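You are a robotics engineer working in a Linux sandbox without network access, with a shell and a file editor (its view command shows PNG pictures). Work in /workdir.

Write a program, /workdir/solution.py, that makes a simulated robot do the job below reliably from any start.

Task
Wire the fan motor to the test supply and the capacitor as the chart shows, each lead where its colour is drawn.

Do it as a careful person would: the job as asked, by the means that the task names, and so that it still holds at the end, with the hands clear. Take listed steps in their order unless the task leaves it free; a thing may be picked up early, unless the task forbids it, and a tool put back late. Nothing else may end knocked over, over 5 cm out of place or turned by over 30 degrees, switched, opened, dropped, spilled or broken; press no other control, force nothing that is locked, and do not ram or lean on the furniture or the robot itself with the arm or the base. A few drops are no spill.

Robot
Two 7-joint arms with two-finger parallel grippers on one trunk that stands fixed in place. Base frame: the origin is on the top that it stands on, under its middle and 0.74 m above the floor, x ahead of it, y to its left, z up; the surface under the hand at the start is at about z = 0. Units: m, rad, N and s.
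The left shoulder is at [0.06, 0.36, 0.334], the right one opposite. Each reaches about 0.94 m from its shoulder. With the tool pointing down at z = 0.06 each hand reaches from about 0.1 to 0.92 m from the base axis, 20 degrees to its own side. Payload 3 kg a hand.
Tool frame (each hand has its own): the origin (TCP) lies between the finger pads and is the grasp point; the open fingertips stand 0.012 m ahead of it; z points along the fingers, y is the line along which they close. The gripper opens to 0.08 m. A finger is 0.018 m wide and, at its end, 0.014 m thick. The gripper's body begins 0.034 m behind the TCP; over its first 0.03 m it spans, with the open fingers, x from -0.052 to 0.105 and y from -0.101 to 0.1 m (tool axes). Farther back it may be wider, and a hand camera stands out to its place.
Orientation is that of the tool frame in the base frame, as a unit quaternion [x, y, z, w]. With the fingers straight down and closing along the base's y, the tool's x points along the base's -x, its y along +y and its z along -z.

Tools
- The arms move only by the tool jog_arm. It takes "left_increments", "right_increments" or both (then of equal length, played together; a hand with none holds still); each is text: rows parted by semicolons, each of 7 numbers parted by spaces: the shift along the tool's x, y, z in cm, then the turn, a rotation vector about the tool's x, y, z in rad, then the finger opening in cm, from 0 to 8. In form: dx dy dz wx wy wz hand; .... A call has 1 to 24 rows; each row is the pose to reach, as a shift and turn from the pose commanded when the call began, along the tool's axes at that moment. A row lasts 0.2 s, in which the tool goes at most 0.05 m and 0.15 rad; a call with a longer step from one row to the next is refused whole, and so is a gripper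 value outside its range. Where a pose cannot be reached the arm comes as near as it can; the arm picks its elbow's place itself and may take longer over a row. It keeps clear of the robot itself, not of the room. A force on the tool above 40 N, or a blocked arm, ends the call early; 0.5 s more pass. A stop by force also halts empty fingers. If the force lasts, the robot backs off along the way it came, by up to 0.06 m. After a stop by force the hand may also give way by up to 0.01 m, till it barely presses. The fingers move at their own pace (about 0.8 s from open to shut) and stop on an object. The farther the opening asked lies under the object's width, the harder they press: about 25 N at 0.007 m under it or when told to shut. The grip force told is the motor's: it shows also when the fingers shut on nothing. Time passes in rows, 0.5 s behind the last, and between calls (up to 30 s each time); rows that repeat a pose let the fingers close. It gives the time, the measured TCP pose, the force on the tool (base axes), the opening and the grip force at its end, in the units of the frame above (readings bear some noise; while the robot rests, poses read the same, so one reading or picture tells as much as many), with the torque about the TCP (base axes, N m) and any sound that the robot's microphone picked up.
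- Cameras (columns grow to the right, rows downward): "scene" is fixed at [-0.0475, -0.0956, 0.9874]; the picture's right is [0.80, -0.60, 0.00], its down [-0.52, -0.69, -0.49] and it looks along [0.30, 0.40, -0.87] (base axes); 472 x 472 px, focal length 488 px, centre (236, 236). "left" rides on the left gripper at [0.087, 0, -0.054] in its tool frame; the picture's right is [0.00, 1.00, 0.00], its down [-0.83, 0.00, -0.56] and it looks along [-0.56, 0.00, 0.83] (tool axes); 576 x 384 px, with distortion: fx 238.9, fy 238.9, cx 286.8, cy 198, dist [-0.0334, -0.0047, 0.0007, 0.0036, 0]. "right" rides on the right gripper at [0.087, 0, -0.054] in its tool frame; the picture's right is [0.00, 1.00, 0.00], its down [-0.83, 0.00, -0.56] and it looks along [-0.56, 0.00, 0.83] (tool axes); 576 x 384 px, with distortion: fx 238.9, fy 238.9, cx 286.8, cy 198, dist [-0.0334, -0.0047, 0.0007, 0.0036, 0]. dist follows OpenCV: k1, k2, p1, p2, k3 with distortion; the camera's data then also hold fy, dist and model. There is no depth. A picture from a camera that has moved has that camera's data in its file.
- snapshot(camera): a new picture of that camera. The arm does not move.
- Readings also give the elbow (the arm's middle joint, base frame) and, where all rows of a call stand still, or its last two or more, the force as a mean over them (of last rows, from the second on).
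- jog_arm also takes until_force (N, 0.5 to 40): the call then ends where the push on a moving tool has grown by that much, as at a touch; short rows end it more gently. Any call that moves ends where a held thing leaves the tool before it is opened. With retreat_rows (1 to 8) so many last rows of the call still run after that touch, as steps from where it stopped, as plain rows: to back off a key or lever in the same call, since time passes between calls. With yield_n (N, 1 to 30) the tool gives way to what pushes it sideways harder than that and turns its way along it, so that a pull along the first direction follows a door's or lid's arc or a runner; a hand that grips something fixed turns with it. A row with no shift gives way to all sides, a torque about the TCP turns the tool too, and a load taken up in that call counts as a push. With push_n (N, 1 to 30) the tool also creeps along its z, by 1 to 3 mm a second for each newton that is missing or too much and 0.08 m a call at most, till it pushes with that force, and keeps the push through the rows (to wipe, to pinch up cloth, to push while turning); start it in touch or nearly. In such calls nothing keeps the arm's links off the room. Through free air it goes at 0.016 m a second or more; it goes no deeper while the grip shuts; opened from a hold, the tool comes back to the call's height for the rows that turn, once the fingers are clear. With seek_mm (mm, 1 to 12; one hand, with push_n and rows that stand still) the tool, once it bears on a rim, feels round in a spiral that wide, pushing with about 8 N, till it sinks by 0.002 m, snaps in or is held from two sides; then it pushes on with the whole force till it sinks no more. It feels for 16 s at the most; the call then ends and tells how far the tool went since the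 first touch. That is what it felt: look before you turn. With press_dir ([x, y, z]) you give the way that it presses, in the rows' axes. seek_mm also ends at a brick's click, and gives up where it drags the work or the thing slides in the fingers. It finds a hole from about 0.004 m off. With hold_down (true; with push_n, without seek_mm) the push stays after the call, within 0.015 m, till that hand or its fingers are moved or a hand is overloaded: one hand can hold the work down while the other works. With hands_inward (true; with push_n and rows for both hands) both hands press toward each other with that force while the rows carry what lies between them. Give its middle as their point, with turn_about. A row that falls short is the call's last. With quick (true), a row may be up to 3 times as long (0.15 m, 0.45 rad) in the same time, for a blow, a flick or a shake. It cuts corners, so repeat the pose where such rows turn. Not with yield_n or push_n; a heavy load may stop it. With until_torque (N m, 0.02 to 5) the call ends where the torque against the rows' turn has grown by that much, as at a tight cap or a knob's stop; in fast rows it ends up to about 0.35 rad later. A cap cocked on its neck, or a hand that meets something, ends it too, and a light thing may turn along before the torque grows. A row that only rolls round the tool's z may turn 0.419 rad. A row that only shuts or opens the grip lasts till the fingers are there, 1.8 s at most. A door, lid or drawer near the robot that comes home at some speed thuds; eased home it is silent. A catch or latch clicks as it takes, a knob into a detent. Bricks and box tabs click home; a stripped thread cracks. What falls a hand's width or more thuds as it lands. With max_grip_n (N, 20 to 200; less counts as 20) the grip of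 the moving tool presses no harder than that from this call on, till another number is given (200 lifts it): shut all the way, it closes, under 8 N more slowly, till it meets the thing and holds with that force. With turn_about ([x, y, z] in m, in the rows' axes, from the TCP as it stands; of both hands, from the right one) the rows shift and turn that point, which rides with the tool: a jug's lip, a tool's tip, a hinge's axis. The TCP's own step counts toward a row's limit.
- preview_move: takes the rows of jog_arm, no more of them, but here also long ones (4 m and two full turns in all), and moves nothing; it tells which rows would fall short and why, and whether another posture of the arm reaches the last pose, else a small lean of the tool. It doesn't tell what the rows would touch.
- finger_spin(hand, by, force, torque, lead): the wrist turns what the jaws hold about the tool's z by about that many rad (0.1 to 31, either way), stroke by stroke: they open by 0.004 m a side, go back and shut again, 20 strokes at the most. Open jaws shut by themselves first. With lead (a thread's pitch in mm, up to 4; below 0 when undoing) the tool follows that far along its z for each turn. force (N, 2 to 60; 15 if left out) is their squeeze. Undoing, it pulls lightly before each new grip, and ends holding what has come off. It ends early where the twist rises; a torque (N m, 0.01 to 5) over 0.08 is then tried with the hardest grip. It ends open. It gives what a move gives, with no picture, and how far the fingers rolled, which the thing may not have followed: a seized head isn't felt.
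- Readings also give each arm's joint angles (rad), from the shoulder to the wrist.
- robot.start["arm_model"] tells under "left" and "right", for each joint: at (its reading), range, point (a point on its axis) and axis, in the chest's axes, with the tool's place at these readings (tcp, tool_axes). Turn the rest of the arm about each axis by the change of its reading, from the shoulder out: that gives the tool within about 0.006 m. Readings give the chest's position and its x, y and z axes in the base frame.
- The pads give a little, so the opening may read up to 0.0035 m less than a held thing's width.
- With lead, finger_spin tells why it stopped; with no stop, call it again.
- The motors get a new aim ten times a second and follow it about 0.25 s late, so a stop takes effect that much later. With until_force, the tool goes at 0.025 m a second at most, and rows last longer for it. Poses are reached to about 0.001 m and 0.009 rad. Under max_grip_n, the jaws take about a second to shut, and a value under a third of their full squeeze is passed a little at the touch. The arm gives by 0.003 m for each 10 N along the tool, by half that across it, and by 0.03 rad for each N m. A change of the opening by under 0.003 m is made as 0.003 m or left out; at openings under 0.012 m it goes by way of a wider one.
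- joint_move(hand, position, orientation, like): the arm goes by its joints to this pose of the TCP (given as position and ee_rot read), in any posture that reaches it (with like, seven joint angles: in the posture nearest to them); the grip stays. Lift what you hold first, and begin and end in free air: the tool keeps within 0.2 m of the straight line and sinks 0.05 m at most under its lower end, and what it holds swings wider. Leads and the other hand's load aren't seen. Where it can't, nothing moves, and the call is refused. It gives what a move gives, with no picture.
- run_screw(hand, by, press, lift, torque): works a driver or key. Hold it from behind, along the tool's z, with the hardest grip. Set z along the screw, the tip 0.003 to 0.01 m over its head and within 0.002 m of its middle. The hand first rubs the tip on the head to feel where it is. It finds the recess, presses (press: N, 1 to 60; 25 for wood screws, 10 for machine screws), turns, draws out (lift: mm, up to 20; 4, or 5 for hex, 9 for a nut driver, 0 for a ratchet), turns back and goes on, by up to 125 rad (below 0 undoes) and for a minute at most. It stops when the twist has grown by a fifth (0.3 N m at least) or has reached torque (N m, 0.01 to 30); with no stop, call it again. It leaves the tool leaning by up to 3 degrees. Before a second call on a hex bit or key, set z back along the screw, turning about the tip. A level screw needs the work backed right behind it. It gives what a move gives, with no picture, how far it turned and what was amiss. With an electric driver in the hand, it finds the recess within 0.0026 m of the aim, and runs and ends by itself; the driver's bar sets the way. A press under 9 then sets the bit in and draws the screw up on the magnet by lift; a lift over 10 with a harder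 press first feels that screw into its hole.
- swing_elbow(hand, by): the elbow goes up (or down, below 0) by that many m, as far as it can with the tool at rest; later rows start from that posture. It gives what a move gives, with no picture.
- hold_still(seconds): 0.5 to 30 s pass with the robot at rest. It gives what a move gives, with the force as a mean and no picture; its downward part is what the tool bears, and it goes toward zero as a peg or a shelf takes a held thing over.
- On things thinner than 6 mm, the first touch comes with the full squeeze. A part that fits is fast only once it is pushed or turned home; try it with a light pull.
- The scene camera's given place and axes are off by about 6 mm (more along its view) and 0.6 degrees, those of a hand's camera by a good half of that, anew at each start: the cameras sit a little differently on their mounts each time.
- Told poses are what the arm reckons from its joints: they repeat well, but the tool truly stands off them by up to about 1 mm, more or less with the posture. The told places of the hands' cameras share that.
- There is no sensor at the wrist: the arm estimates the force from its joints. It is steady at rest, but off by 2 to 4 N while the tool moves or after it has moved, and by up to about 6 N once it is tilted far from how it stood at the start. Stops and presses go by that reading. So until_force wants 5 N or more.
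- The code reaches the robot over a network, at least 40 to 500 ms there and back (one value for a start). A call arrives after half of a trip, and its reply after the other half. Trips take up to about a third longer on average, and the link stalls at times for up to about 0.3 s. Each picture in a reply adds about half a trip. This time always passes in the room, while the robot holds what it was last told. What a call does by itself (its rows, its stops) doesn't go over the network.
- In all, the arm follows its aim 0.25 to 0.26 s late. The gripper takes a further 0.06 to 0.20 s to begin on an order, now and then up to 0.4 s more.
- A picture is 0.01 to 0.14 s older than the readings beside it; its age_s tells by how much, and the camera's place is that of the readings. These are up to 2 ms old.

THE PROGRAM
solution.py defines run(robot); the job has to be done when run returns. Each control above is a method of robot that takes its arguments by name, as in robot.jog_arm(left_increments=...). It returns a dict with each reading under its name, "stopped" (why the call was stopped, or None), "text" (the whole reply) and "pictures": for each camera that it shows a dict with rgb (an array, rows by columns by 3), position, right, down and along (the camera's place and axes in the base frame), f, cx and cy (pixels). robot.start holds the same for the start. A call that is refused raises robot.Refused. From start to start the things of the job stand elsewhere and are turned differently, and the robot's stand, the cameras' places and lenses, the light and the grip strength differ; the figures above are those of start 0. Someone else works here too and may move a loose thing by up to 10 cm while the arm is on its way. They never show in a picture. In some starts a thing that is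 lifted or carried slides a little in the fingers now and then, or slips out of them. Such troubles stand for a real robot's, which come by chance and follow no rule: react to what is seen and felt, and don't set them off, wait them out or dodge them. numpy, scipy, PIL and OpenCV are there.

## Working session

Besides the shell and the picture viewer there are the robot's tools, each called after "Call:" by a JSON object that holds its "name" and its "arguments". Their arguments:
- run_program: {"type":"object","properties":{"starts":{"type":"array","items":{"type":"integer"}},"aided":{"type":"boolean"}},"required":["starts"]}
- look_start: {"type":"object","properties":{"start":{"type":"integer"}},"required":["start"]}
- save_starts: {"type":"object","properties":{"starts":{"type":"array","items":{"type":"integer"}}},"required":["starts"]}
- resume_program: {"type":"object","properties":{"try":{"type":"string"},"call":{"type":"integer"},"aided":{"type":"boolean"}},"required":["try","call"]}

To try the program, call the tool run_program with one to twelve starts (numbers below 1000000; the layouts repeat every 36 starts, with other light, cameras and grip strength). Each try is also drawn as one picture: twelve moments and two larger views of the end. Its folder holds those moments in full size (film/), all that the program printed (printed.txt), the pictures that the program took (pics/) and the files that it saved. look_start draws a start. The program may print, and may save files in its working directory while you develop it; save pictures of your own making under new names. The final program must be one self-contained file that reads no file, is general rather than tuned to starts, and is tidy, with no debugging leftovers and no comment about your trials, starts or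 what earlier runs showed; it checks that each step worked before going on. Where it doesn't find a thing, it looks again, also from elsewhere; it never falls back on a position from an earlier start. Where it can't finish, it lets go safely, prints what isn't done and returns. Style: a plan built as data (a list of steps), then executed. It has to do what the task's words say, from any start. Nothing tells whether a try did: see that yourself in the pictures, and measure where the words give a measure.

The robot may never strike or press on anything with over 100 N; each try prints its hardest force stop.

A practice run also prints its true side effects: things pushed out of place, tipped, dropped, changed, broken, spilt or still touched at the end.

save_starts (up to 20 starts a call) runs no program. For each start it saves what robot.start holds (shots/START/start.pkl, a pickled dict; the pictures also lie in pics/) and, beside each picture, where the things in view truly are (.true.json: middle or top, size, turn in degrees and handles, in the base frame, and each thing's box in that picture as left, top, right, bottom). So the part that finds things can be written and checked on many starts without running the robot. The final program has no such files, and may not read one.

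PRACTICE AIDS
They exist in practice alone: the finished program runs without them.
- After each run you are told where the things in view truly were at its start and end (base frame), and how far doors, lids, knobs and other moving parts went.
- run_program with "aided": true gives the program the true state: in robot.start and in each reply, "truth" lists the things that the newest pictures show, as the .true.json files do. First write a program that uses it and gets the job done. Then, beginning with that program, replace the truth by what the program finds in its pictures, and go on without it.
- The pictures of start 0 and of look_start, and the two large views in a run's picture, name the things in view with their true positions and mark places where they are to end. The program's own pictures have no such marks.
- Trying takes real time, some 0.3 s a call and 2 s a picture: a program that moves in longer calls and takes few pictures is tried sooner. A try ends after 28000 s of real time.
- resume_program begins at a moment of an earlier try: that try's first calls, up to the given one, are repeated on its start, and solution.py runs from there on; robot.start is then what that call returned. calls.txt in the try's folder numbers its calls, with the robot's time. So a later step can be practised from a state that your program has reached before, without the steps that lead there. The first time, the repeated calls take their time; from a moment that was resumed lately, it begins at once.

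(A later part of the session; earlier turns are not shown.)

```bash
cd /workdir; cat > my/kin.py <<'E'
import numpy as np
from scipy.spatial.transform import Rotation as Rot
PI=np.pi
# modified DH (a, d, alpha)
DH=[(0,0.334,0),(0,0,-PI/2),(0,0.316,PI/2),(0.0825,0,PI/2),(-0.0825,0.384,-PI/2),(0,0,PI/2),(0.088,0,PI/2)]
SIGN=np.array([1,1,1,-1,1,-1,1.]); OFF=np.array([0,0,0,0,0,PI,PI/4])
TOOL=0.207
RANGE=np.array([[-2.86234, 2.86234], [-1.72788, 1.72788], [-2.86234, 2.86234], [0.10472, 3.03687], [-2.86234, 2.86234], [-0.57596, 3.12414], [-3.64774, 2.07694]])
FOOT=np.array([0.06,-0.36,0])
def rx(a):
    a=np.asarray(a,float);c,s=np.cos(a),np.sin(a);o,z=np.ones_like(a),np.zeros_like(a)
    return np.stack([o,z,z,z,c,-s,z,s,c],-1).reshape(a.shape+(3,3))
def ry(a):
    a=np.asarray(a,float);c,s=np.cos(a),np.sin(a);o,z=np.ones_like(a),np.zeros_like(a)
    return np.stack([c,z,s,z,o,z,-s,z,c],-1).reshape(a.shape+(3,3))
def rz(a):
    a=np.asarray(a,float);c,s=np.cos(a),np.sin(a);o,z=np.ones_like(a),np.zeros_like(a)
    return np.stack([c,-s,z,s,c,z,z,z,o],-1).reshape(a.shape+(3,3))
FL=rz(3*PI/4)
M={'right':np.array([1,1,1.]),'left':np.array([1,-1,1.])}
def frames(hand,q):
    q=np.atleast_2d(q)*SIGN+OFF; n=len(q)
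    R=np.broadcast_to(np.eye(3),(n,3,3)); p=np.broadcast_to(FOOT,(n,3)); Rs=[R];ps=[p]
    for i,(a,d,al) in enumerate(DH):
        R=R@rx(al); p=p+R[:,:,0]*a+R[:,:,2]*d; R=R@rz(q[:,i]); Rs.append(R);ps.append(p)
    ps.append(p+R[:,:,2]*TOOL); Rs.append(R@FL*M[hand])
    return np.stack(ps,1)*M[hand],np.stack(Rs,1)*M[hand][:,None]
def fk(hand,q):
    p,R=frames(hand,q); return p[0,-1],R[0,-1]
def ik(hand,p,R,q7=None):
    m=M[hand]; p=np.asarray(p)*m; R=m[:,None]*R*m
    if q7 is None: q7=np.linspace(RANGE[6,0]+.02,RANGE[6,1]-.02,120)
    t7=np.asarray(q7)+PI/4
    R6=(R@FL.T)@rz(-t7)@rx(-PI/2)
    W=p-R[:,2]*TOOL-0.088*R6[:,:,0]
    v=FOOT+[0,0,0.334]-W; L=np.linalg.norm(v,axis=1)
    l1,l2=np.hypot(.316,.0825),np.hypot(.384,.0825)
    with np.errstate(invalid='ignore'):
        t4=np.arccos((l1*l1+l2*l2-L*L)/(2*l1*l2))+np.arctan2(.316,.0825)+np.arctan2(.384,.0825)-2*PI
        c,s=np.cos(t4),np.sin(t4)
        r=-.0825*c-.316*s+.0825; h=.0825*s-.316*c-.384
        u=np.einsum('nji,nj->ni',R6,v); ph=np.arctan2(u[:,1],u[:,0]); a=np.arcsin(h/np.hypot(u[:,0],u[:,1]))
    out=[]
    for t6 in (a-ph,PI-a-ph):
        t6=(t6+1.2)%(2*PI)-1.2
        R56=rx(PI/2)@rz(t6); v5=np.einsum('nij,nj->ni',R56,u)
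        t5=np.arctan2(-v5[:,1]*np.sign(r),v5[:,0]*np.sign(r))
        R3=R6@np.swapaxes(rx(PI/2)@rz(t4)@rx(-PI/2)@rz(t5)@R56,1,2)
        for sg in (1,-1):
            t2=sg*np.arccos(np.clip(R3[:,2,2],-1,1)); t1=np.arctan2(sg*R3[:,1,2],sg*R3[:,0,2]); t3=np.arctan2(sg*R3[:,2,1],-sg*R3[:,2,0])
            out.append((np.stack([t1,t2,t3,t4,t5,t6,t7],1)-OFF)*SIGN)
    q=np.vstack(out)
    return q[np.all((q>=RANGE[:,0])&(q<=RANGE[:,1]),1)]
SPH=[(0,0,0,.04,.078),(0,0,0,.1,.062),(0,-.09,.03,.035,.06),(0,-.09,-.03,.035,.06),(0,-.06,0,.07,.06),
 (1,0,0,-.17,.06),(1,0,0,-.12,.06),(1,0,-.04,-.06,.055),(1,0,-.03,0,.06),(1,0,-.075,0,.056),
 (2,0,0,.03,.06),(2,0,0,.075,.056),(2,0,-.06,.04,.055),(2,0,-.12,0,.06),(2,0,-.17,0,.06),
 (3,0,0,-.1,.06),(3,0,0,-.06,.055),(3,.04,.03,-.03,.05),(3,.08,.06,0,.055),(3,.08,.02,0,.055),
 (4,0,0,.02,.055),(4,0,0,.06,.055),(4,-.04,.04,.03,.05),(4,-.08,.06,0,.055),(4,-.08,.095,0,.06),
 (5,0,0,-.22,.06),(5,0,.05,-.18,.045),(5,0,.08,-.14,.033),(5,0,.085,-.11,.033),(5,0,.09,-.08,.033),(5,0,.095,-.05,.033),(5,0,.03,0,.05),(5,0,.082,0,.05),
 (6,0,0,0,.048),(6,.04,0,0,.045),(6,.085,.035,0,.047),(6,.085,0,0,.047),(6,.085,-.015,0,.047),
 (7,0,0,.07,.047),(7,.035,.035,.08,.028),(7,.05,.05,.083,.022)]
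SPH+=[(8,0,y,-.055,.022) for y in np.linspace(-.08,.08,7)]+[(8,0,y,-.085,.025) for y in np.linspace(-.078,.078,5)]+[(8,0,0,-.085,.033)]
SPH+=[(8,.092,y,-.062,.018) for y in (-.01,.01)]+[(8,.07,0,-.075,.012),(8,.05,0,-.085,.012)]
SPH=np.array(SPH); LINK=SPH[:,0].astype(int); RAD=SPH[:,4]
def spheres(hand,q):
    p,R=frames(hand,q)
    return p[:,LINK]+np.einsum('nsij,sj->nsi',R[:,LINK],SPH[:,1:4])
PAIR=np.array([(i,j) for i in range(len(SPH)) for j in range(len(SPH)) if (LINK[i]<=2 and LINK[j]>=5) or (LINK[i]==5 and LINK[j]==8 and SPH[i,3]<-.06) or (LINK[i] in(3,4) and LINK[j]>=7)])
def selfclear(C):
    return (np.linalg.norm(C[:,PAIR[:,0]]-C[:,PAIR[:,1]],axis=2)-RAD[PAIR[:,0]]-RAD[PAIR[:,1]]).min(1)
def boxclear(C,lo,hi):
    d=np.maximum(np.array(lo)-C,C-np.array(hi))
    return (np.linalg.norm(np.maximum(d,0),axis=2)+np.minimum(d.max(2),0)-RAD)[:,LINK>0].min(1)
DOWN=np.diag([-1,1,-1.])
E
cat > my/chk.py <<'E'
import sys; sys.path.insert(0,'my')
from kin import *
import pickle,cv2
np.set_printoptions(precision=4,suppress=True)
ims=[]
for s in (0,1,13,5):
    d=pickle.load(open(f'shots/{s}/start.pkl','rb')); c=d['pictures']['scene']; im=cv2.resize(c['rgb'][:,:,::-1],None,fx=1.5,fy=1.5)
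    for h in ('left','right'):
        q=np.array(d['arm_model'][h]['at']); p,R=fk(h,q); print(h,p-d[h+'_position'],Rot.from_matrix(R).as_quat(), np.abs(ik(h,p,R,[q[6]])-q).max(1))
        for C,r in zip(spheres(h,q)[0],RAD):
            v=C-c['position']; z=v@c['along']
            if z>.1: cv2.circle(im,(int(1.5*(c['cx']+c['f']*(v@c['right'])/z)),int(1.5*(c['cy']+c['f']*(v@c['down'])/z))),int(1.5*c['f']*r/z),(0,255,0),1)
    ims.append(im)
cv2.imwrite('my/z.png',np.vstack([np.hstack(ims[:2]),np.hstack(ims[2:])]))
E
python3 my/chk.py
```

```text
left [-0.0002  0.0002 -0.    ] [ 0.0003  1.      0.0001 -0.    ] [0.]
right [ 0.0002  0.0002 -0.0001] [0.0004 1.     0.0002 0.0003] [0.]
left [-0.0002 -0.     -0.0001] [-0.0001  1.     -0.0003  0.0006] [0.]
right [ 0.      0.0003 -0.    ] [ 0.0002  1.     -0.      0.0001] [0.]
left [-0.0003  0.0001 -0.    ] [0.     1.     0.     0.0012] [0.]
right [-0.0001  0.0004 -0.0001] [-0.0001  1.      0.0004  0.0004] [0.]
left [-0.0002  0.0003 -0.0003] [ 0.0004  1.     -0.0001 -0.    ] [0.]
right [-0.      0.0002  0.0002] [ 0.0003  1.      0.0001 -0.0001] [0.]
```

View /workdir/my/z.png

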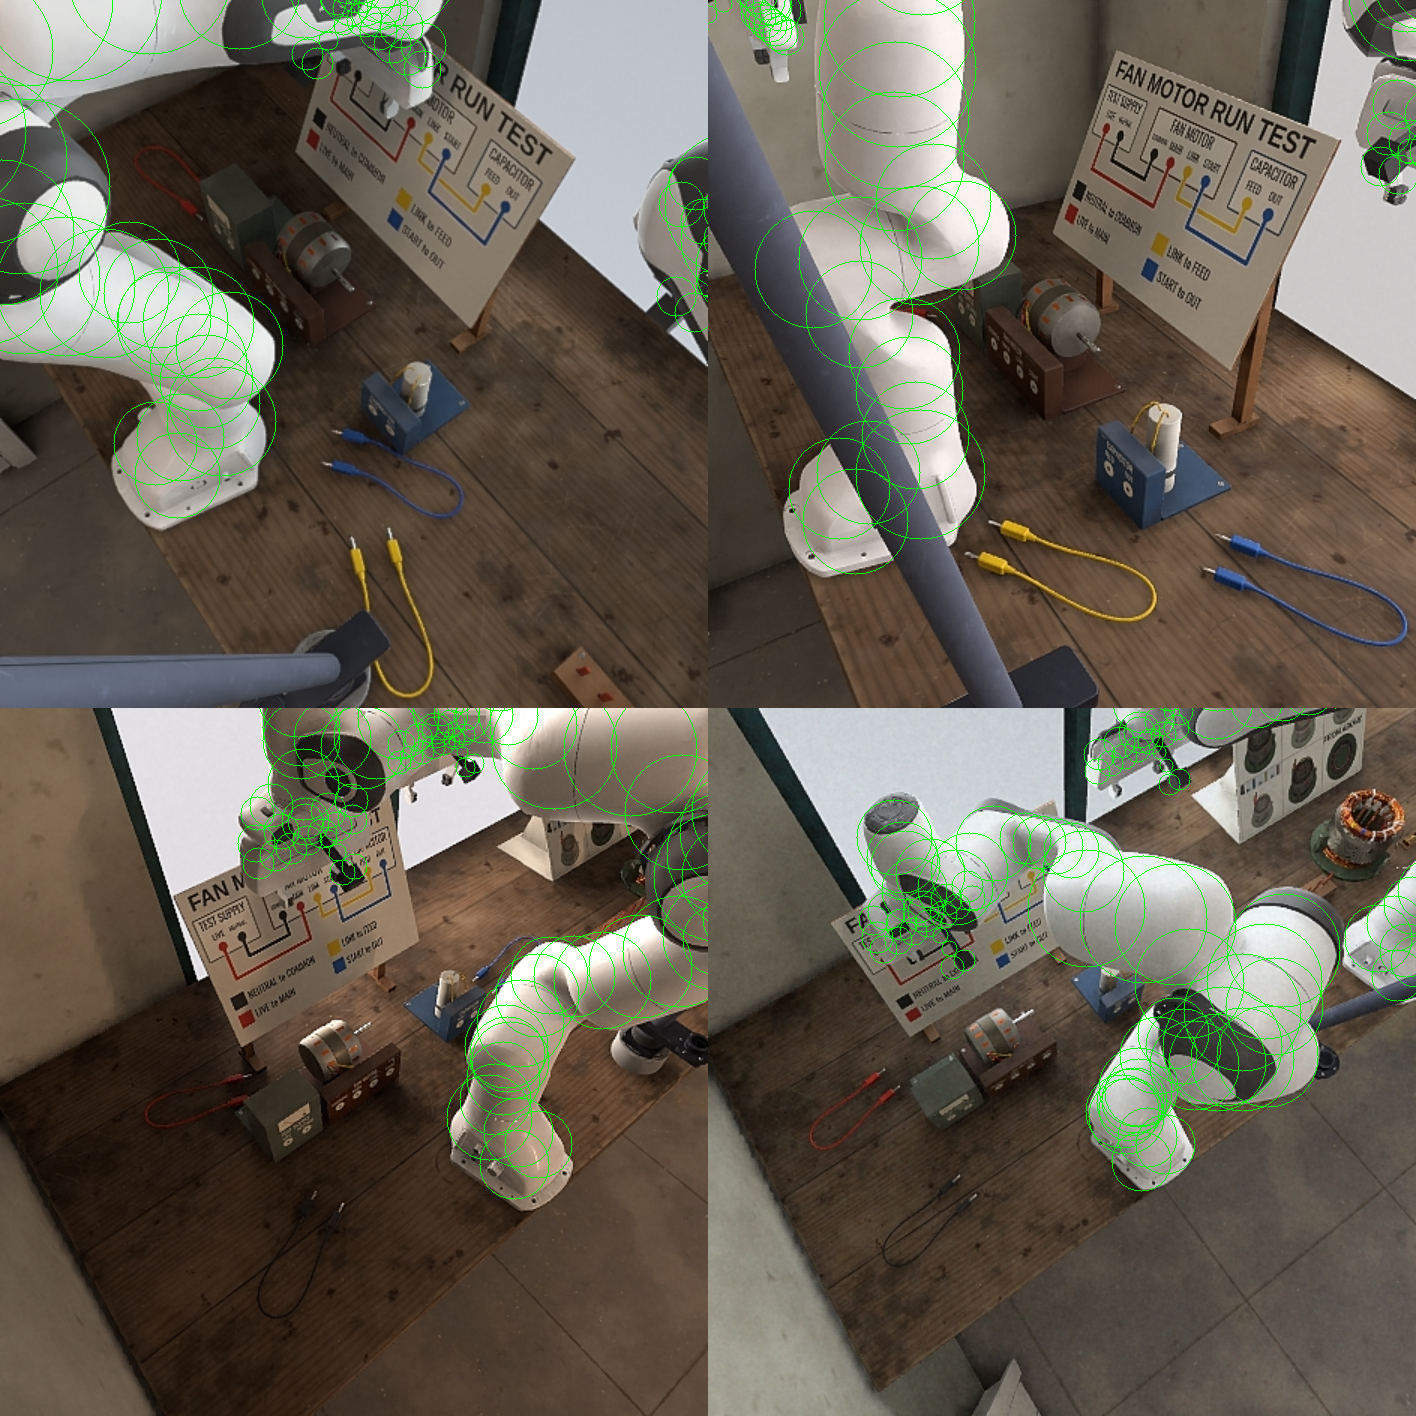

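```bash
cd /workdir; sed -i 's/(6,.085,.035,0,.047)/(6,.088,.048,0,.045),(6,.085,.025,0,.047)/' my/kin.py; cat > my/feas.py <<'E'
import sys; sys.path.insert(0,'my')
from kin import *
X=0.26
S=dict(LIVE=.66,NEUT=.62,COMM=.555,MAIN=.517,LINK=.479,START=.44,FEED=.245,OUT=.207)
BOX=[([X,.59,0],[X+.09,.69,.13]),([X,.41,0],[X+.03,.585,.088]),([X+.04,.47,0],[X+.14,.57,.13]),([X,.175,0],[X+.03,.275,.088]),([X+.04,.2,0],[X+.09,.25,.12]),([-1,-1,-1],[1,2,0]),([.45,.22,0],[.6,.7,.36]),([-.06,-.05,0],[.04,.05,.9])]
other={'left':spheres('right',[0,-.5,0,2.3,0,1.3,0])[0],'right':spheres('left',[-1.55,-.43,0,2.3,0,1.27,-1.55])[0]}
def best(h,p,R):
    q=ik(h,p,R)
    if not len(q): return None
    C=spheres(h,q); sc=selfclear(C); ec=np.min([boxclear(C,*b) for b in BOX],0)
    oc=(np.linalg.norm(C[:,:,None]-other[h][None,None],axis=3)-RAD[:,None]-RAD).min((1,2))
    jm=np.minimum(q-RANGE[:,0],RANGE[:,1]-q).min(1)
    s=np.min([sc,ec*3,oc,jm*.3],0); i=s.argmax()
    return s[i],q[i],sc[i],ec[i],oc[i],jm[i]
if __name__=='__main__':
  for name,y in S.items():
    for h in ('left','right'):
      for flip in (0,1):
        rows=[]
        for th in (0,10,20,30,45,60):
            row=[]
            for ph in (-40,-30,-20,-10,0,10,20,30,40):
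                R=rx(np.radians(ph))@ry(-np.radians(th))@DOWN@rz(PI*flip)
                b=[best(h,np.array([X-d,y,.043]),R) for d in (.018,.048)]
                row.append(None if None in b else min(b[0][0],b[1][0]))
            rows.append((th,row))
        if any(v is not None and v>0 for _,r in rows for v in r):
            print(name,h,'flip',flip)
            for th,r in rows:
                if any(v is not None and v>0 for v in r): print('  th%2d'%th,' '.join('   .' if v is None else '%4d'%(v*1000) for v in r))
E
time python3 my/feas.py
```

```text
LIVE left flip 0
  th10   16    5    0    0    0    0    0    0    0
  th20   27   44   42   42   42   42   42   42    .
  th30   18   66   70   70   70   70   70   48    .
  th45   -1    4    4    7   11    7    4    4   -1
LIVE left flip 1
  th20    6  -35  -51  -55  -45  -55  -72  -96    .
  th30   18  -18  -23  -25  -15  -25  -44  -70    .
  th45   -1    6    2    1   11    1  -18  -47  -45
  th60  -28   14   44   44   50   44   33   14  -28
NEUT left flip 0
  th10    0    0    0    0    0    0    0    5   14
  th20   27   42   42   42   42   42   40   20    .
  th30   18   66   70   70   70   70   38   25    .
  th45   -1    4    4    7   11    7    4    4   -1
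NEUT left flip 1
  th45  -45  -47  -18    1   11    1    2    6   -1
  th60  -28   14   33   44   50   44   44   14  -28
COMM left flip 0
  th10   -6    0    1   16   16   16   16   14    9
  th20   27   42   44   44   44   37   -8    .    .
  th30   18   55   59   70   48   20    4    .    .
  th45   -1    4    4    7   11    7    4    0  -24
COMM left flip 1
  th45  -63  -47  -18    4   45   44   27    0  -24
  th60  -28   14   33   45   44   33   22   14  -28
MAIN left flip 0
  th10   -6   13   16   16   16   16   14  -17    4
  th20   27   30   44   44   37   15    .    .    .
  th30   18   37   60   57   21   -3    .    .    .
  th45   -1    4    4    7   11    7   -9  -36  -60
MAIN left flip 1
  th45  -63  -23   32   41   27   14   -9  -36  -60
  th60  -28   14   38   25   13    2   -9  -18  -28
LINK left flip 0
  th10   12   16   16   16   21   -5  -34   -8    5
  th20   27   39   34   30   10    .    .    .  -30
  th30   18   26   24   22   -4    .    .    .  -81
  th45   -1    4    4    7   11  -17  -47  -72  -87
LINK left flip 1
  th45   -1   38   23   11    2  -17  -47  -72  -87
  th60  -28   14    5   -7  -18  -24  -34  -43  -48
START left flip 0
  th10   14   16   15    9    2  -40  -23  -16  -22
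  th20    8    4    0   -3    .    .    .    . -102
START left flip 1
  th10 -119 -105  -71  -33    6    1  -23    0   12
  th45   -1    8   -3   -9  -24  -55  -86  -96  -86
START right flip 1
  th10    .    .    .    .    .  -34  -36   -9   17
FEED left flip 0
  th10    2   -7  -14   -3   21   16   16   16   14
  th20  -28    .    .    .    7   26   17    1   27
  th30  -68    .    .    .   -2   13  -27 -106   18
  th45  -88  -76  -51  -21    0    7    4    4   -1
FEED left flip 1
  th10   12   -7  -18  -52  -53  -62  -78  -69  -63
  th30  -68    .    .    .   -2   10  -27  -94   -6
  th45  -88  -76  -51  -21   10   18   27    7   -1
  th60  -52  -40  -25  -13   -5    3    9   14  -28
FEED right flip 0
  th10  -12  -19  -31  -12   21   16    6   16   14
  th20  -30  -30  -27   -9   20  -31  -68   35   27
  th30  -68  -72  -45  -12  -55 -112   20   22   18
  th45  -88  -76  -51  -21  -66  -60    4    4   -1
FEED right flip 1
  th30  -68  -72  -45  -12   19   10   -5   -3   -6
  th45  -88  -76  -51  -21    0    9   20   35   -1
  th60  -52  -45  -35  -26  -20  -10    2    0  -28
OUT left flip 0
  th10    5   -3   13   13   21   18   18   16   17
  th20    .    .    .   15   34   39    8   19   27
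  th30    .    .    .    0   23   16    2   22    5
  th45  -64  -40  -13    7   11    7    4    4  -11
OUT left flip 1
  th10  -57  -69  -75  -62  -53  -52  -24   13   14
  th20    .    .    .  -25  -15  -14    0   17   27
  th30    .    .    .    0   19   17  -28   23    5
  th45  -64  -40  -13   16   31   40   12   19  -11
  th60  -28   -7    0    5   14   25    4   12  -28
OUT right flip 0
  th10    3  -16   -9   16   21   18   18   16   17
  th20  -39  -23   -4   22   20   -8   20   44   27
  th30  -78  -51  -15    3  -23 -115   56   58    5
  th45  -64  -40  -13  -43  -35    7    4    4  -11
OUT right flip 1
  th10  -57  -69  -75  -62  -53  -52  -24   13   14
  th20  -39  -36  -42  -25  -15  -14    0   35   27
  th30  -78  -51  -15   10   19   20   31   58    5
  th45  -64  -40  -13   11   23   31   51   44  -11
  th60  -28  -21  -12    0    9  -14  -43  -28  -28
real	0m30.975s
user	0m30.518s
sys	0m0.648s
```

```bash
cd /workdir
cat > solution.py <<'E'
import sys,time,pickle; sys.path.insert(0,'/workdir/my')
exec(open('/workdir/my/kin.py').read())
X=0.26
BOX=[([X-.02,.58,0],[X+.1,.71,.135]),([X-.02,.40,0],[X+.04,.59,.09]),([X+.03,.45,0],[X+.15,.58,.14]),([X-.02,.165,0],[X+.04,.285,.09]),([X+.03,.19,0],[X+.1,.26,.125]),([-1,-1,-1],[1,2,0]),([.43,.2,0],[.6,.72,.3]),([-.06,-.05,0],[.04,.05,.9])]
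def run(robot):
    st={'r':robot.start}
    def Q(h): return np.array(st['r'][h+'_joint angles'])
    def clear(h,q):
        C=spheres(h,q); o='left' if h=='right' else 'right'; O=spheres(o,Q(o))[0]
        return np.min([selfclear(C),(np.linalg.norm(C[:,:,None]-O[None,None],axis=3)-RAD[:,None]-RAD).min((1,2))]+[boxclear(C,*b) for b in BOX],0)
    def mq(h,q):
        p,R=fk(h,q); t=time.time()
        print('path clear',clear(h,np.linspace(Q(h),q,30)).min())
        try:
            st['r']=robot.joint_move(hand=h,position=p.tolist(),orientation=Rot.from_matrix(R).as_quat().tolist(),like=list(map(float,q)))
            print(st['r']['text']); print('ERR',np.round(Q(h)-q,3),time.time()-t)
        except robot.Refused as e: print('REFUSED',e)
    def mp(h,p,R):
        q=ik(h,np.array(p),R); c=np.minimum(clear(h,q),.03); jm=np.minimum(np.minimum(q-RANGE[:,0],RANGE[:,1]-q).min(1),.2)
        mq(h,q[np.argmax(c*50+jm*3-np.abs(q-Q(h)).max(1)*.5)])
    def snap(c):
        t=time.time(); r=robot.snapshot(camera=c); print('snap',c,time.time()-t,list(r.keys()))
    mp('left',[.24,.66,.3],DOWN); snap('left')
    mp('left',[.2,.64,.12],ry(-.35)@DOWN); snap('left')
    mp('left',[.2,.64,.06],ry(-.35)@DOWN); snap('left')
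    t=time.time(); r=robot.jog_arm(left_increments='0 0 0 0 0 0 1.3;0 0 0 0 0 0 1.3'); st['r']=r; print(r['text'],time.time()-t,list(r['pictures']))
    t=time.time(); print([v['rgb'].shape for v in r['pictures'].values()],time.time()-t)
    mp('left',[.2,.56,.12],rx(-.3)@ry(-.35)@DOWN); snap('left')
    mp('left',[.24,.66,.3],DOWN)
    mp('right',[.3,.12,.25],rz(.6)@DOWN); snap('right')
    mp('right',[.22,.17,.1],rz(1.0)@DOWN); snap('right')
    mp('right',[.165,.076,.05],rz(1.17)@DOWN); snap('right')
    mp('right',[.3,.12,.25],rz(.6)@DOWN)
    mp('left',[.33,.4,.42],DOWN)
    mp('right',[.33,.14,.33],rz(1.57)@ry(-1.0)@DOWN); snap('right'); snap('scene')
E
```

```text
(no output)
```

Call:
{"name": "run_program", "arguments": {"starts": [0]}}

```text
start 0: the program ran to its end; ended at 20 s after 21 calls; force stops 0; side effects: none; picture: runs/004_start0/film.png
truly, at the start (base frame, m): red patch lead middle [0.27, 0.87, 0.003]; red plug middle [0.258, 0.757, 0.007], turned -173.0 degrees; red plug middle [0.31, 0.764, 0.007], turned -173.0 degrees; yellow patch lead middle [0.097, -0.016, 0.003]; yellow plug middle [0.117, 0.096, 0.007], turned -23.0 degrees; yellow plug middle [0.165, 0.076, 0.007], turned -23.0 degrees; blue patch lead middle [0.25, 0.132, 0.003]; blue plug middle [0.178, 0.214, 0.007], turned 37.0 degrees; blue plug middle [0.219, 0.245, 0.007], turned 37.0 degrees
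truly, at the end (base frame, m): black patch lead middle [0.059, 0.791, 0.003]; black plug middle [0.081, 0.679, 0.007], turned -155.0 degrees; black plug middle [0.129, 0.701, 0.007], turned -155.0 degrees; red patch lead middle [0.27, 0.87, 0.003]; red plug middle [0.258, 0.757, 0.007], turned -173.0 degrees; red plug middle [0.31, 0.764, 0.007], turned -173.0 degrees; yellow patch lead middle [0.097, -0.016, 0.003]; yellow plug middle [0.117, 0.096, 0.007], turned -23.0 degrees; yellow plug middle [0.165, 0.076, 0.007], turned -23.0 degrees; blue patch lead middle [0.25, 0.132, 0.003]; blue plug middle [0.178, 0.214, 0.007], turned 37.0 degrees; blue plug middle [0.219, 0.245, 0.007], turned 37.0 degrees; slot wedge middle [0.246, -0.185, 0.039], turned -90.0 degrees
elbow: [0.282, 0.1831, 0.4949]
right_position: [0.1648, 0.0757, 0.0496]
right_ee_rot: [-0.552, 0.834, -0.001, 0.001]
right_ft_force: [0.8, 0.1, 0.2]
right_wrist_torque: [0.07, 0.16, -0.07]
right_gripper_width: 0.08
right_grasp_force: 0.1
right_joint angles: [0.501, 0.469, 0.698, 2.487, -0.834, 0.41, 0.764]
right_elbow: [0.2089, -0.218, 0.587]
chest position: [0.0, -0.0001, 0.334]
chest axes: [[1.0, 0.0, 0.0], [0.0, 1.0, 0.0], [0.0, 0.0, 1.0]]
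ERR [ 0.021 -0.007 -0.018  0.001  0.009 -0.004 -0.003] 1.1108183860778809
snap right 0.4226560592651367 ['stopped', 'text', 'taken', 'pictures']
path clear -0.03713139574135676
REFUSED it found no way there; nothing moved
path clear -0.021636404635687743
time_s: 17.8
left_position: [0.3297, 0.4006, 0.4203]
left_ee_rot: [0.002, 1.0, 0.001, 0.001]
left_ft_force: [0.4, 1.7, -1.8]
left_wrist_torque: [-0.22, 0.14, 0.02]
left_gripper_width: 0.0129
left_grasp_force: 0.1
left_joint angles: [2.349, 1.056, -2.716, 2.599, 0.367, 1.555, -0.581]
left_elbow: [-0.083, 0.166, 0.555]
right_position: [0.1649, 0.076, 0.0496]
right_ee_rot: [-0.552, 0.834, -0.001, 0.001]
right_ft_force: [1.2, -0.5, -0.5]
right_wrist_torque: [0.15, 0.23, -0.04]
right_gripper_width: 0.08
right_grasp_force: 0.1
right_joint angles: [0.497, 0.471, 0.7, 2.485, -0.833, 0.41, 0.763]
right_elbow: [0.21, -0.2179, 0.5869]
chest position: [0.0, -0.0001, 0.334]
chest axes: [[1.0, 0.0, 0.0], [0.0, 1.0, 0.0], [0.0, 0.0, 1.0]]
ERR [-0.079  0.029  0.046 -0.005  0.044  0.021 -0.058] 1.6154758930206299
path clear 0.02965471464379378
time_s: 20.1
left_position: [0.3299, 0.4006, 0.4203]
left_ee_rot: [0.002, 1.0, 0.001, 0.001]
left_ft_force: [0.5, 1.4, -1.9]
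left_wrist_torque: [-0.19, 0.14, 0.02]
left_gripper_width: 0.0129
left_grasp_force: 0.0
left_joint angles: [2.347, 1.056, -2.716, 2.599, 0.367, 1.555, -0.583]
left_elbow: [-0.082, 0.1658, 0.555]
right_position: [0.3297, 0.14, 0.3301]
right_ee_rot: [-0.619, 0.621, 0.338, 0.341]
right_ft_force: [-0.8, 0.0, 2.8]
right_wrist_torque: [-0.3, 0.24, -0.29]
right_gripper_width: 0.08
right_grasp_force: 0.1
right_joint angles: [-0.393, 0.408, 1.196, 2.271, -1.642, -0.367, 0.846]
right_elbow: [0.2311, -0.348, 0.612]
chest position: [0.0, -0.0001, 0.334]
chest axes: [[1.0, -0.0001, 0.0], [0.0001, 1.0, 0.0], [0.0, 0.0, 1.0]]
ERR [ 0.011 -0.028 -0.019  0.021  0.076 -0.02  -0.064] 1.1932265758514404
snap right 0.4536731243133545 ['stopped', 'text', 'taken', 'pictures']
snap scene 0.331892728805542 ['stopped', 'text', 'taken', 'pictures']
```

```bash
cd /workdir; ls runs/004_start0 runs/004_start0/pics; cat runs/004_start0/calls.txt | cut -c1-200; grep -E "ERR|REFUSED|path|snap|^\[|^time" runs/004_start0/printed.txt; cat > my/m.py <<'E'
import sys,glob,cv2,numpy as np
# usage: m.py cols scale gamma files...
cols=int(sys.argv[1]);k=float(sys.argv[2]);g=float(sys.argv[3]);fs=sys.argv[4:]
ims=[]
for f in fs:
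    im=cv2.imread(f); im=(255*(im/255.)**g).astype(np.uint8)
    if im.shape[:2]!=(384,576):
        s=min(384/im.shape[0],576/im.shape[1]); a=cv2.resize(im,None,fx=s,fy=s,interpolation=cv2.INTER_AREA); im=np.zeros((384,576,3),np.uint8); im[:a.shape[0],:a.shape[1]]=a
    im=cv2.resize(im,None,fx=k,fy=k,interpolation=cv2.INTER_CUBIC if k>1 else cv2.INTER_AREA); cv2.putText(im,f.split('/')[-3][-8:]+' '+f.split('/')[-1][:-4],(3,14),0,.5,(0,255,0),1); ims.append(im)
while len(ims)%cols: ims.append(ims[0]*0)
cv2.imwrite('/workdir/my/z.png',np.vstack([np.hstack(ims[i:i+cols]) for i in range(0,len(ims),cols)]))
E
python3 my/m.py 3 1 0.75 $(ls runs/004_start0/pics/*.png | grep -v 000_)
```

```text
runs/004_start0:
calls.txt
film
film.png
pics
printed.txt
solution.py

runs/004_start0/pics:
000_left.json
000_left.png
000_right.json
000_right.png
000_scene.json
000_scene.png
002_left.json
002_left.png
004_left.json
004_left.png
007_left.json
007_left.png
010_left.json
010_left.png
014_right.json
014_right.png
016_right.json
016_right.png
018_right.json
018_right.png
023_right.json
023_right.png
024_scene.json
024_scene.png
1 1.7 s joint_move
2 1.8 s snapshot
3 4.2 s joint_move
4 4.3 s snapshot
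5 6.5 s joint_move
6 6.6 s snapshot
7 8.3 s jog_arm
8 10.2 s joint_move
9 10.3 s snapshot
10 11.8 s joint_move
11 12.1 s snapshot
12 12.4 s snapshot
13 14.4 s joint_move
14 14.5 s snapshot
15 17.8 s joint_move
16 20.1 s joint_move
17 20.2 s snapshot
18 20.4 s snapshot
path clear 0.10400000000000001
time_s: 1.7
ERR [-0.006  0.003  0.005 -0.     0.006 -0.002 -0.006] 0.8420066833496094
snap left 0.6355364322662354 ['stopped', 'text', 'taken', 'pictures']
path clear 0.040026762262658
time_s: 4.2
ERR [ 0.027 -0.007 -0.034  0.003 -0.037 -0.004  0.027] 1.2739152908325195
snap left 0.5717203617095947 ['stopped', 'text', 'taken', 'pictures']
path clear 0.03631596498565823
time_s: 6.5
ERR [-0.024 -0.019  0.019 -0.    -0.006 -0.019  0.   ] 1.1208233833312988
snap left 0.4645969867706299 ['stopped', 'text', 'taken', 'pictures']
time_s: 8.3
[] 3.337860107421875e-06
path clear 0.036913906588551454
time_s: 10.2
ERR [ 0.006 -0.008 -0.005  0.002 -0.003 -0.011  0.006] 1.0115618705749512
snap left 0.4355320930480957 ['stopped', 'text', 'taken', 'pictures']
path clear 0.0371291161142047
time_s: 11.8
ERR [ 0.023 -0.032 -0.008  0.001 -0.024 -0.028  0.023] 0.7660722732543945
path clear -0.037289038504400025
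REFUSED it found no way there; nothing moved
snap right 0.41866111755371094 ['stopped', 'text', 'taken', 'pictures']
path clear -0.061967523007497104
REFUSED it found no way there; nothing moved
snap right 0.34767818450927734 ['stopped', 'text', 'taken', 'pictures']
path clear -0.0147865119660864
time_s: 14.4
ERR [ 0.021 -0.007 -0.018  0.001  0.009 -0.004 -0.003] 1.1108183860778809
snap right 0.4226560592651367 ['stopped', 'text', 'taken', 'pictures']
path clear -0.03713139574135676
REFUSED it found no way there; nothing moved
path clear -0.021636404635687743
time_s: 17.8
ERR [-0.079  0.029  0.046 -0.005  0.044  0.021 -0.058] 1.6154758930206299
path clear 0.02965471464379378
time_s: 20.1
ERR [ 0.011 -0.028 -0.019  0.021  0.076 -0.02  -0.064] 1.1932265758514404
snap right 0.4536731243133545 ['stopped', 'text', 'taken', 'pictures']
snap scene 0.331892728805542 ['stopped', 'text', 'taken', 'pictures']
```

View /workdir/my/z.png

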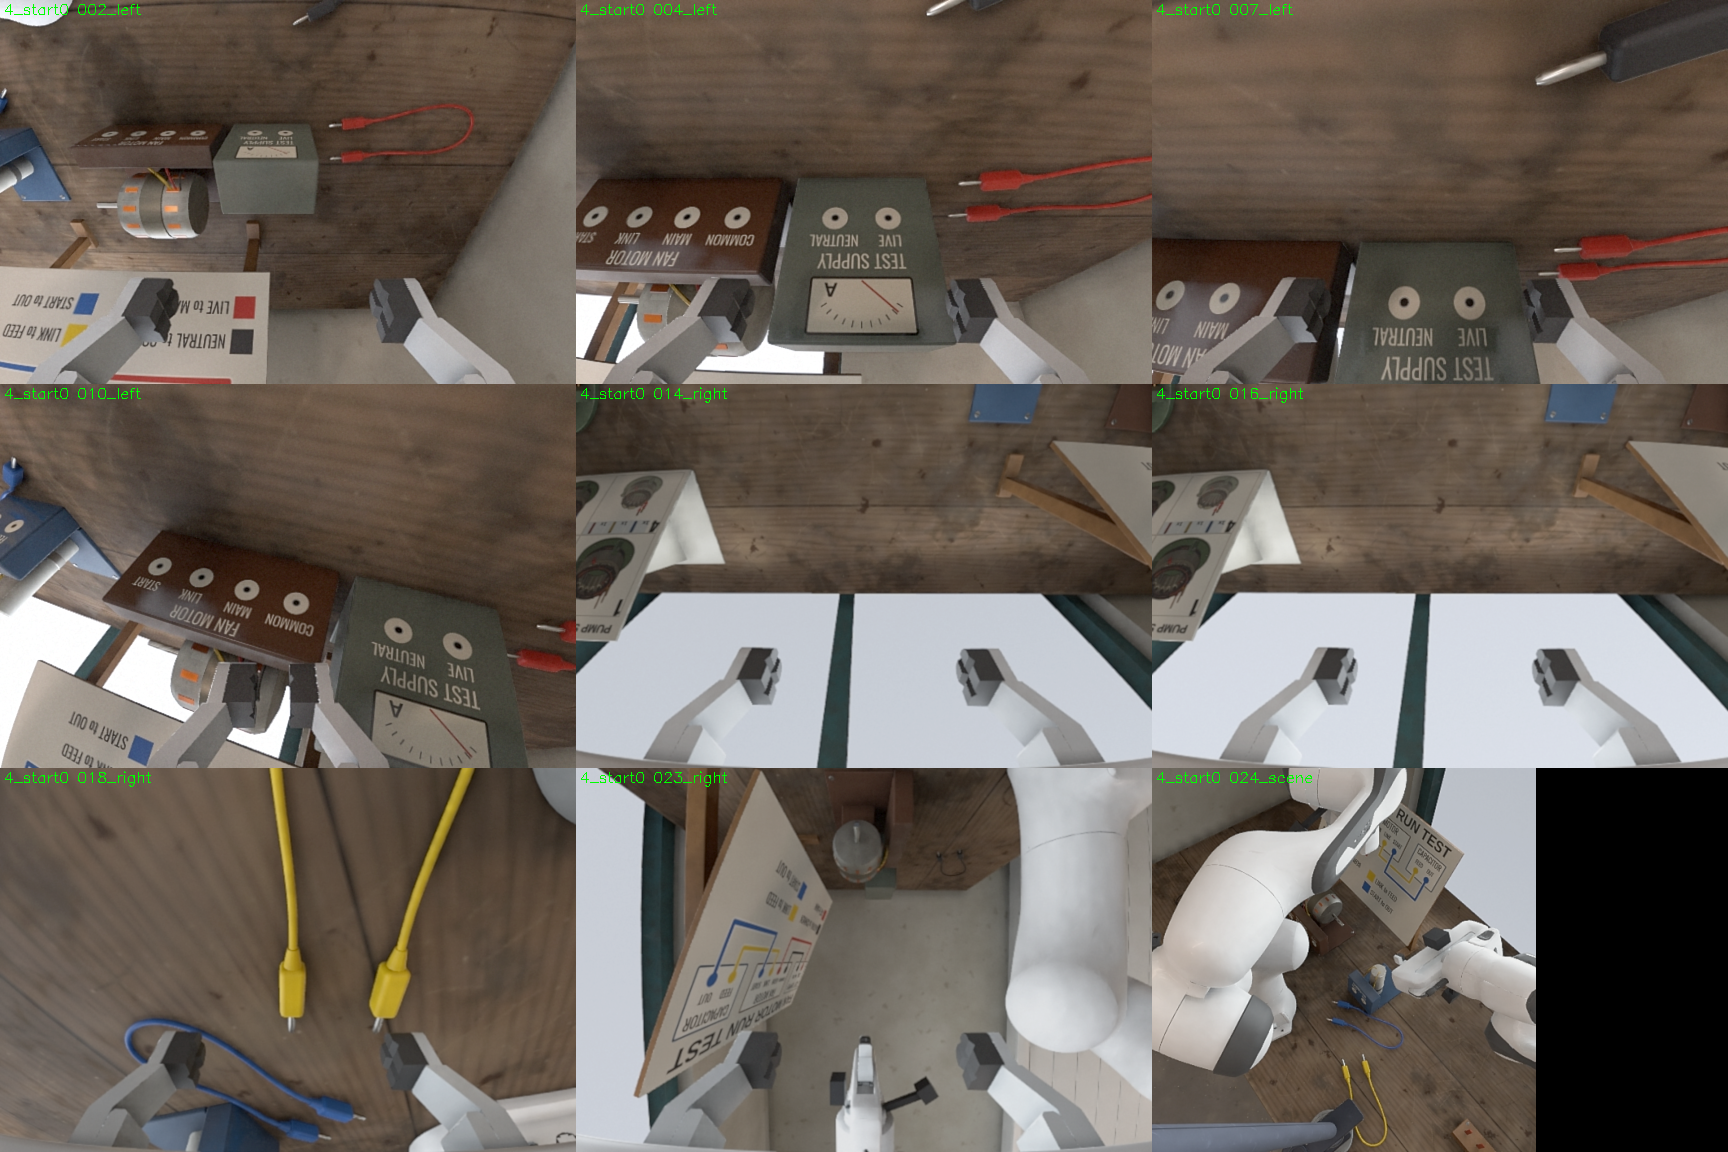

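```bash
cd /workdir; cat > my/zz.py <<'E'
import sys,cv2,numpy as np
# usage: zz.py cols size gamma file:cx:cy:half ...
cols=int(sys.argv[1]);S=int(sys.argv[2]);g=float(sys.argv[3]); ims=[]
for a in sys.argv[4:]:
    f,x,y,h=a.split(':'); x,y,h=int(x),int(y),int(h); im=cv2.copyMakeBorder(cv2.imread(f),300,300,300,300,0)
    im=cv2.resize(im[y-h+300:y+h+300,x-h+300:x+h+300],(S,S),interpolation=cv2.INTER_CUBIC); im=(255*(im/255.)**g).astype(np.uint8)
    cv2.putText(im,f.split('/')[-3][-8:]+' '+f.split('/')[-1][:-4],(3,14),0,.45,(0,255,0),1); ims.append(im)
while len(ims)%cols: ims.append(ims[0]*0)
cv2.imwrite('/workdir/my/z.png',np.vstack([np.hstack(ims[i:i+cols]) for i in range(0,len(ims),cols)]))
E
P=runs/004_start0/pics; python3 my/zz.py 3 500 0.75 $P/023_right.png:305:320:64 $P/018_right.png:340:220:80 $P/007_left.png:285:310:60 $P/007_left.png:480:60:100 $P/010_left.png:275:320:60 $P/004_left.png:430:200:70; cat $P/023_right.json $P/018_right.json; grep -A22 "time_s: 8.3" runs/004_start0/printed.txt
```

```text
{"position": [0.3305, 0.0494, 0.2866], "right": [-1.0, 0.0032, -0.0022], "down": [-0.0023, -0.029, 0.9996], "along": [0.0031, 0.9996, 0.029], "f": 238.9, "cx": 286.8, "cy": 198.0, "fy": 238.9, "dist": [-0.0334, -0.0047, 0.0007, 0.0036, 0], "model": "radial", "age_s": 0.139}{"position": [0.1321, -0.0027, 0.102], "right": [-0.9211, 0.3892, -0.002], "down": [0.3207, 0.762, 0.5626], "along": [0.2205, 0.5176, -0.8267], "f": 238.9, "cx": 286.8, "cy": 198.0, "fy": 238.9, "dist": [-0.0334, -0.0047, 0.0007, 0.0036, 0], "model": "radial", "age_s": 0.109}time_s: 8.3
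left_position: [0.2001, 0.64, 0.0597]
left_ee_rot: [-0.002, 0.985, 0.0, 0.174]
left_ft_force: [-0.1, -2.4, -1.3]
left_mean force: [-0.04, -2.31, -1.31]
left_wrist_torque: [0.18, -0.07, 0.16]
left_gripper_width: 0.0129
left_grasp_force: 0.1
left_joint angles: [0.264, 0.335, -1.25, 2.852, 1.653, 0.6, -2.529]
left_elbow: [0.2052, 0.4022, 0.6238]
right_position: [0.4847, 0.0125, 0.3957]
right_ee_rot: [0.001, 1.0, 0.0, 0.0]
right_ft_force: [1.6, 0.2, 0.1]
right_mean force: [1.57, 0.07, 0.16]
right_wrist_torque: [-0.09, 0.19, -0.05]
right_gripper_width: 0.08
right_grasp_force: 0.0
right_joint angles: [0.627, 0.014, 0.094, 1.887, -0.002, 1.241, 0.723]
right_elbow: [0.126, -0.303, 0.6491]
left joints allow a turn about the tool's z of: [1.047, -4.538]
chest position: [0.0, -0.0001, 0.334]
chest axes: [[1.0, 0.0, 0.0], [0.0, 1.0, 0.0], [0.0, 0.0, 1.0]] 0.8861386775970459 []
[] 3.337860107421875e-06
```

View /workdir/my/z.png

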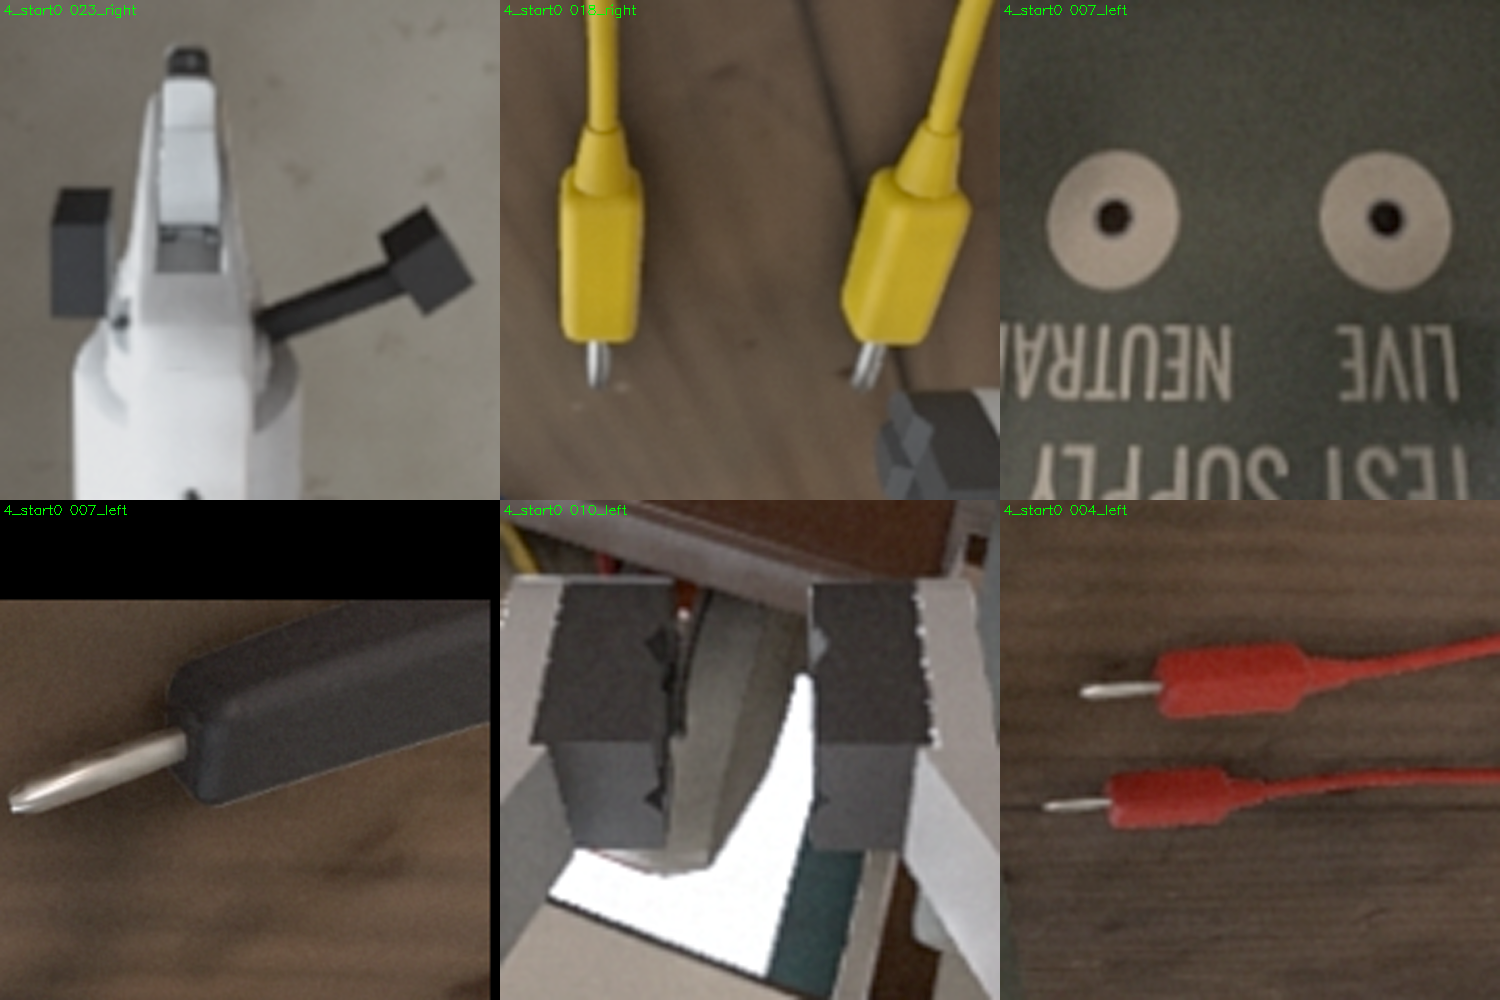

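```bash
cd /workdir
cat > my/top.py <<'E'
import pickle, numpy as np, cv2
ims=[]
for s in (13,28,29,5,8,1):
    c=pickle.load(open(f'shots/{s}/start.pkl','rb'))['pictures']['scene']
    x,y=np.meshgrid(np.linspace(.8,-.3,440),np.linspace(1.2,-.3,600),indexing='ij'); v=np.stack([x,y,0*x],-1)-c['position']; z=v@c['along']
    im=cv2.remap(c['rgb'][:,:,::-1],(c['cx']+c['f']*(v@c['right'])/z).astype('f4'),(c['cy']+c['f']*(v@c['down'])/z).astype('f4'),1)
    im=(255*(im/255.)**.7).astype('u1')
    for k in range(0,600,40): im[::4,k]=(0,255,0); cv2.putText(im,'%.1f'%(1.2-k/400),(k,435),0,.35,(0,255,0))
    for k in range(0,440,40): im[k,::4]=(0,255,0); cv2.putText(im,'%.1f'%(.8-k/400),(0,k),0,.35,(0,255,0))
    ims.append(im)
cv2.imwrite('my/z.png',np.vstack([np.hstack(ims[:3]),np.hstack(ims[3:])]))
def cam(s): return pickle.load(open(f'shots/{s}/start.pkl','rb'))['pictures']['scene']
def ray(c,u,v): return c['along']+c['right']*(u-c['cx'])/c['f']+c['down']*(v-c['cy'])/c['f']
def aty(c,u,v,y): d=ray(c,u,v); return (c['position']+d*(y-c['position'][1])/d[1]).round(3)
c=cam(1)
for y in (.2,.22,.24): print(y,aty(c,422,93,y),aty(c,351,246,y))
for y in (.66,.68,.7): print(y,aty(c,273,34,y),aty(c,231,156,y))
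E
python3 my/top.py
```

```text
0.2 [0.481 0.2   0.422] [0.384 0.2   0.177]
0.22 [0.504 0.22  0.412] [0.403 0.22  0.158]
0.24 [0.528 0.24  0.402] [0.423 0.24  0.138]
0.66 [0.518 0.66  0.406] [0.413 0.66  0.143]
0.68 [0.532 0.68  0.4  ] [0.424 0.68  0.132]
0.7 [0.545 0.7   0.395] [0.435 0.7   0.121]
```

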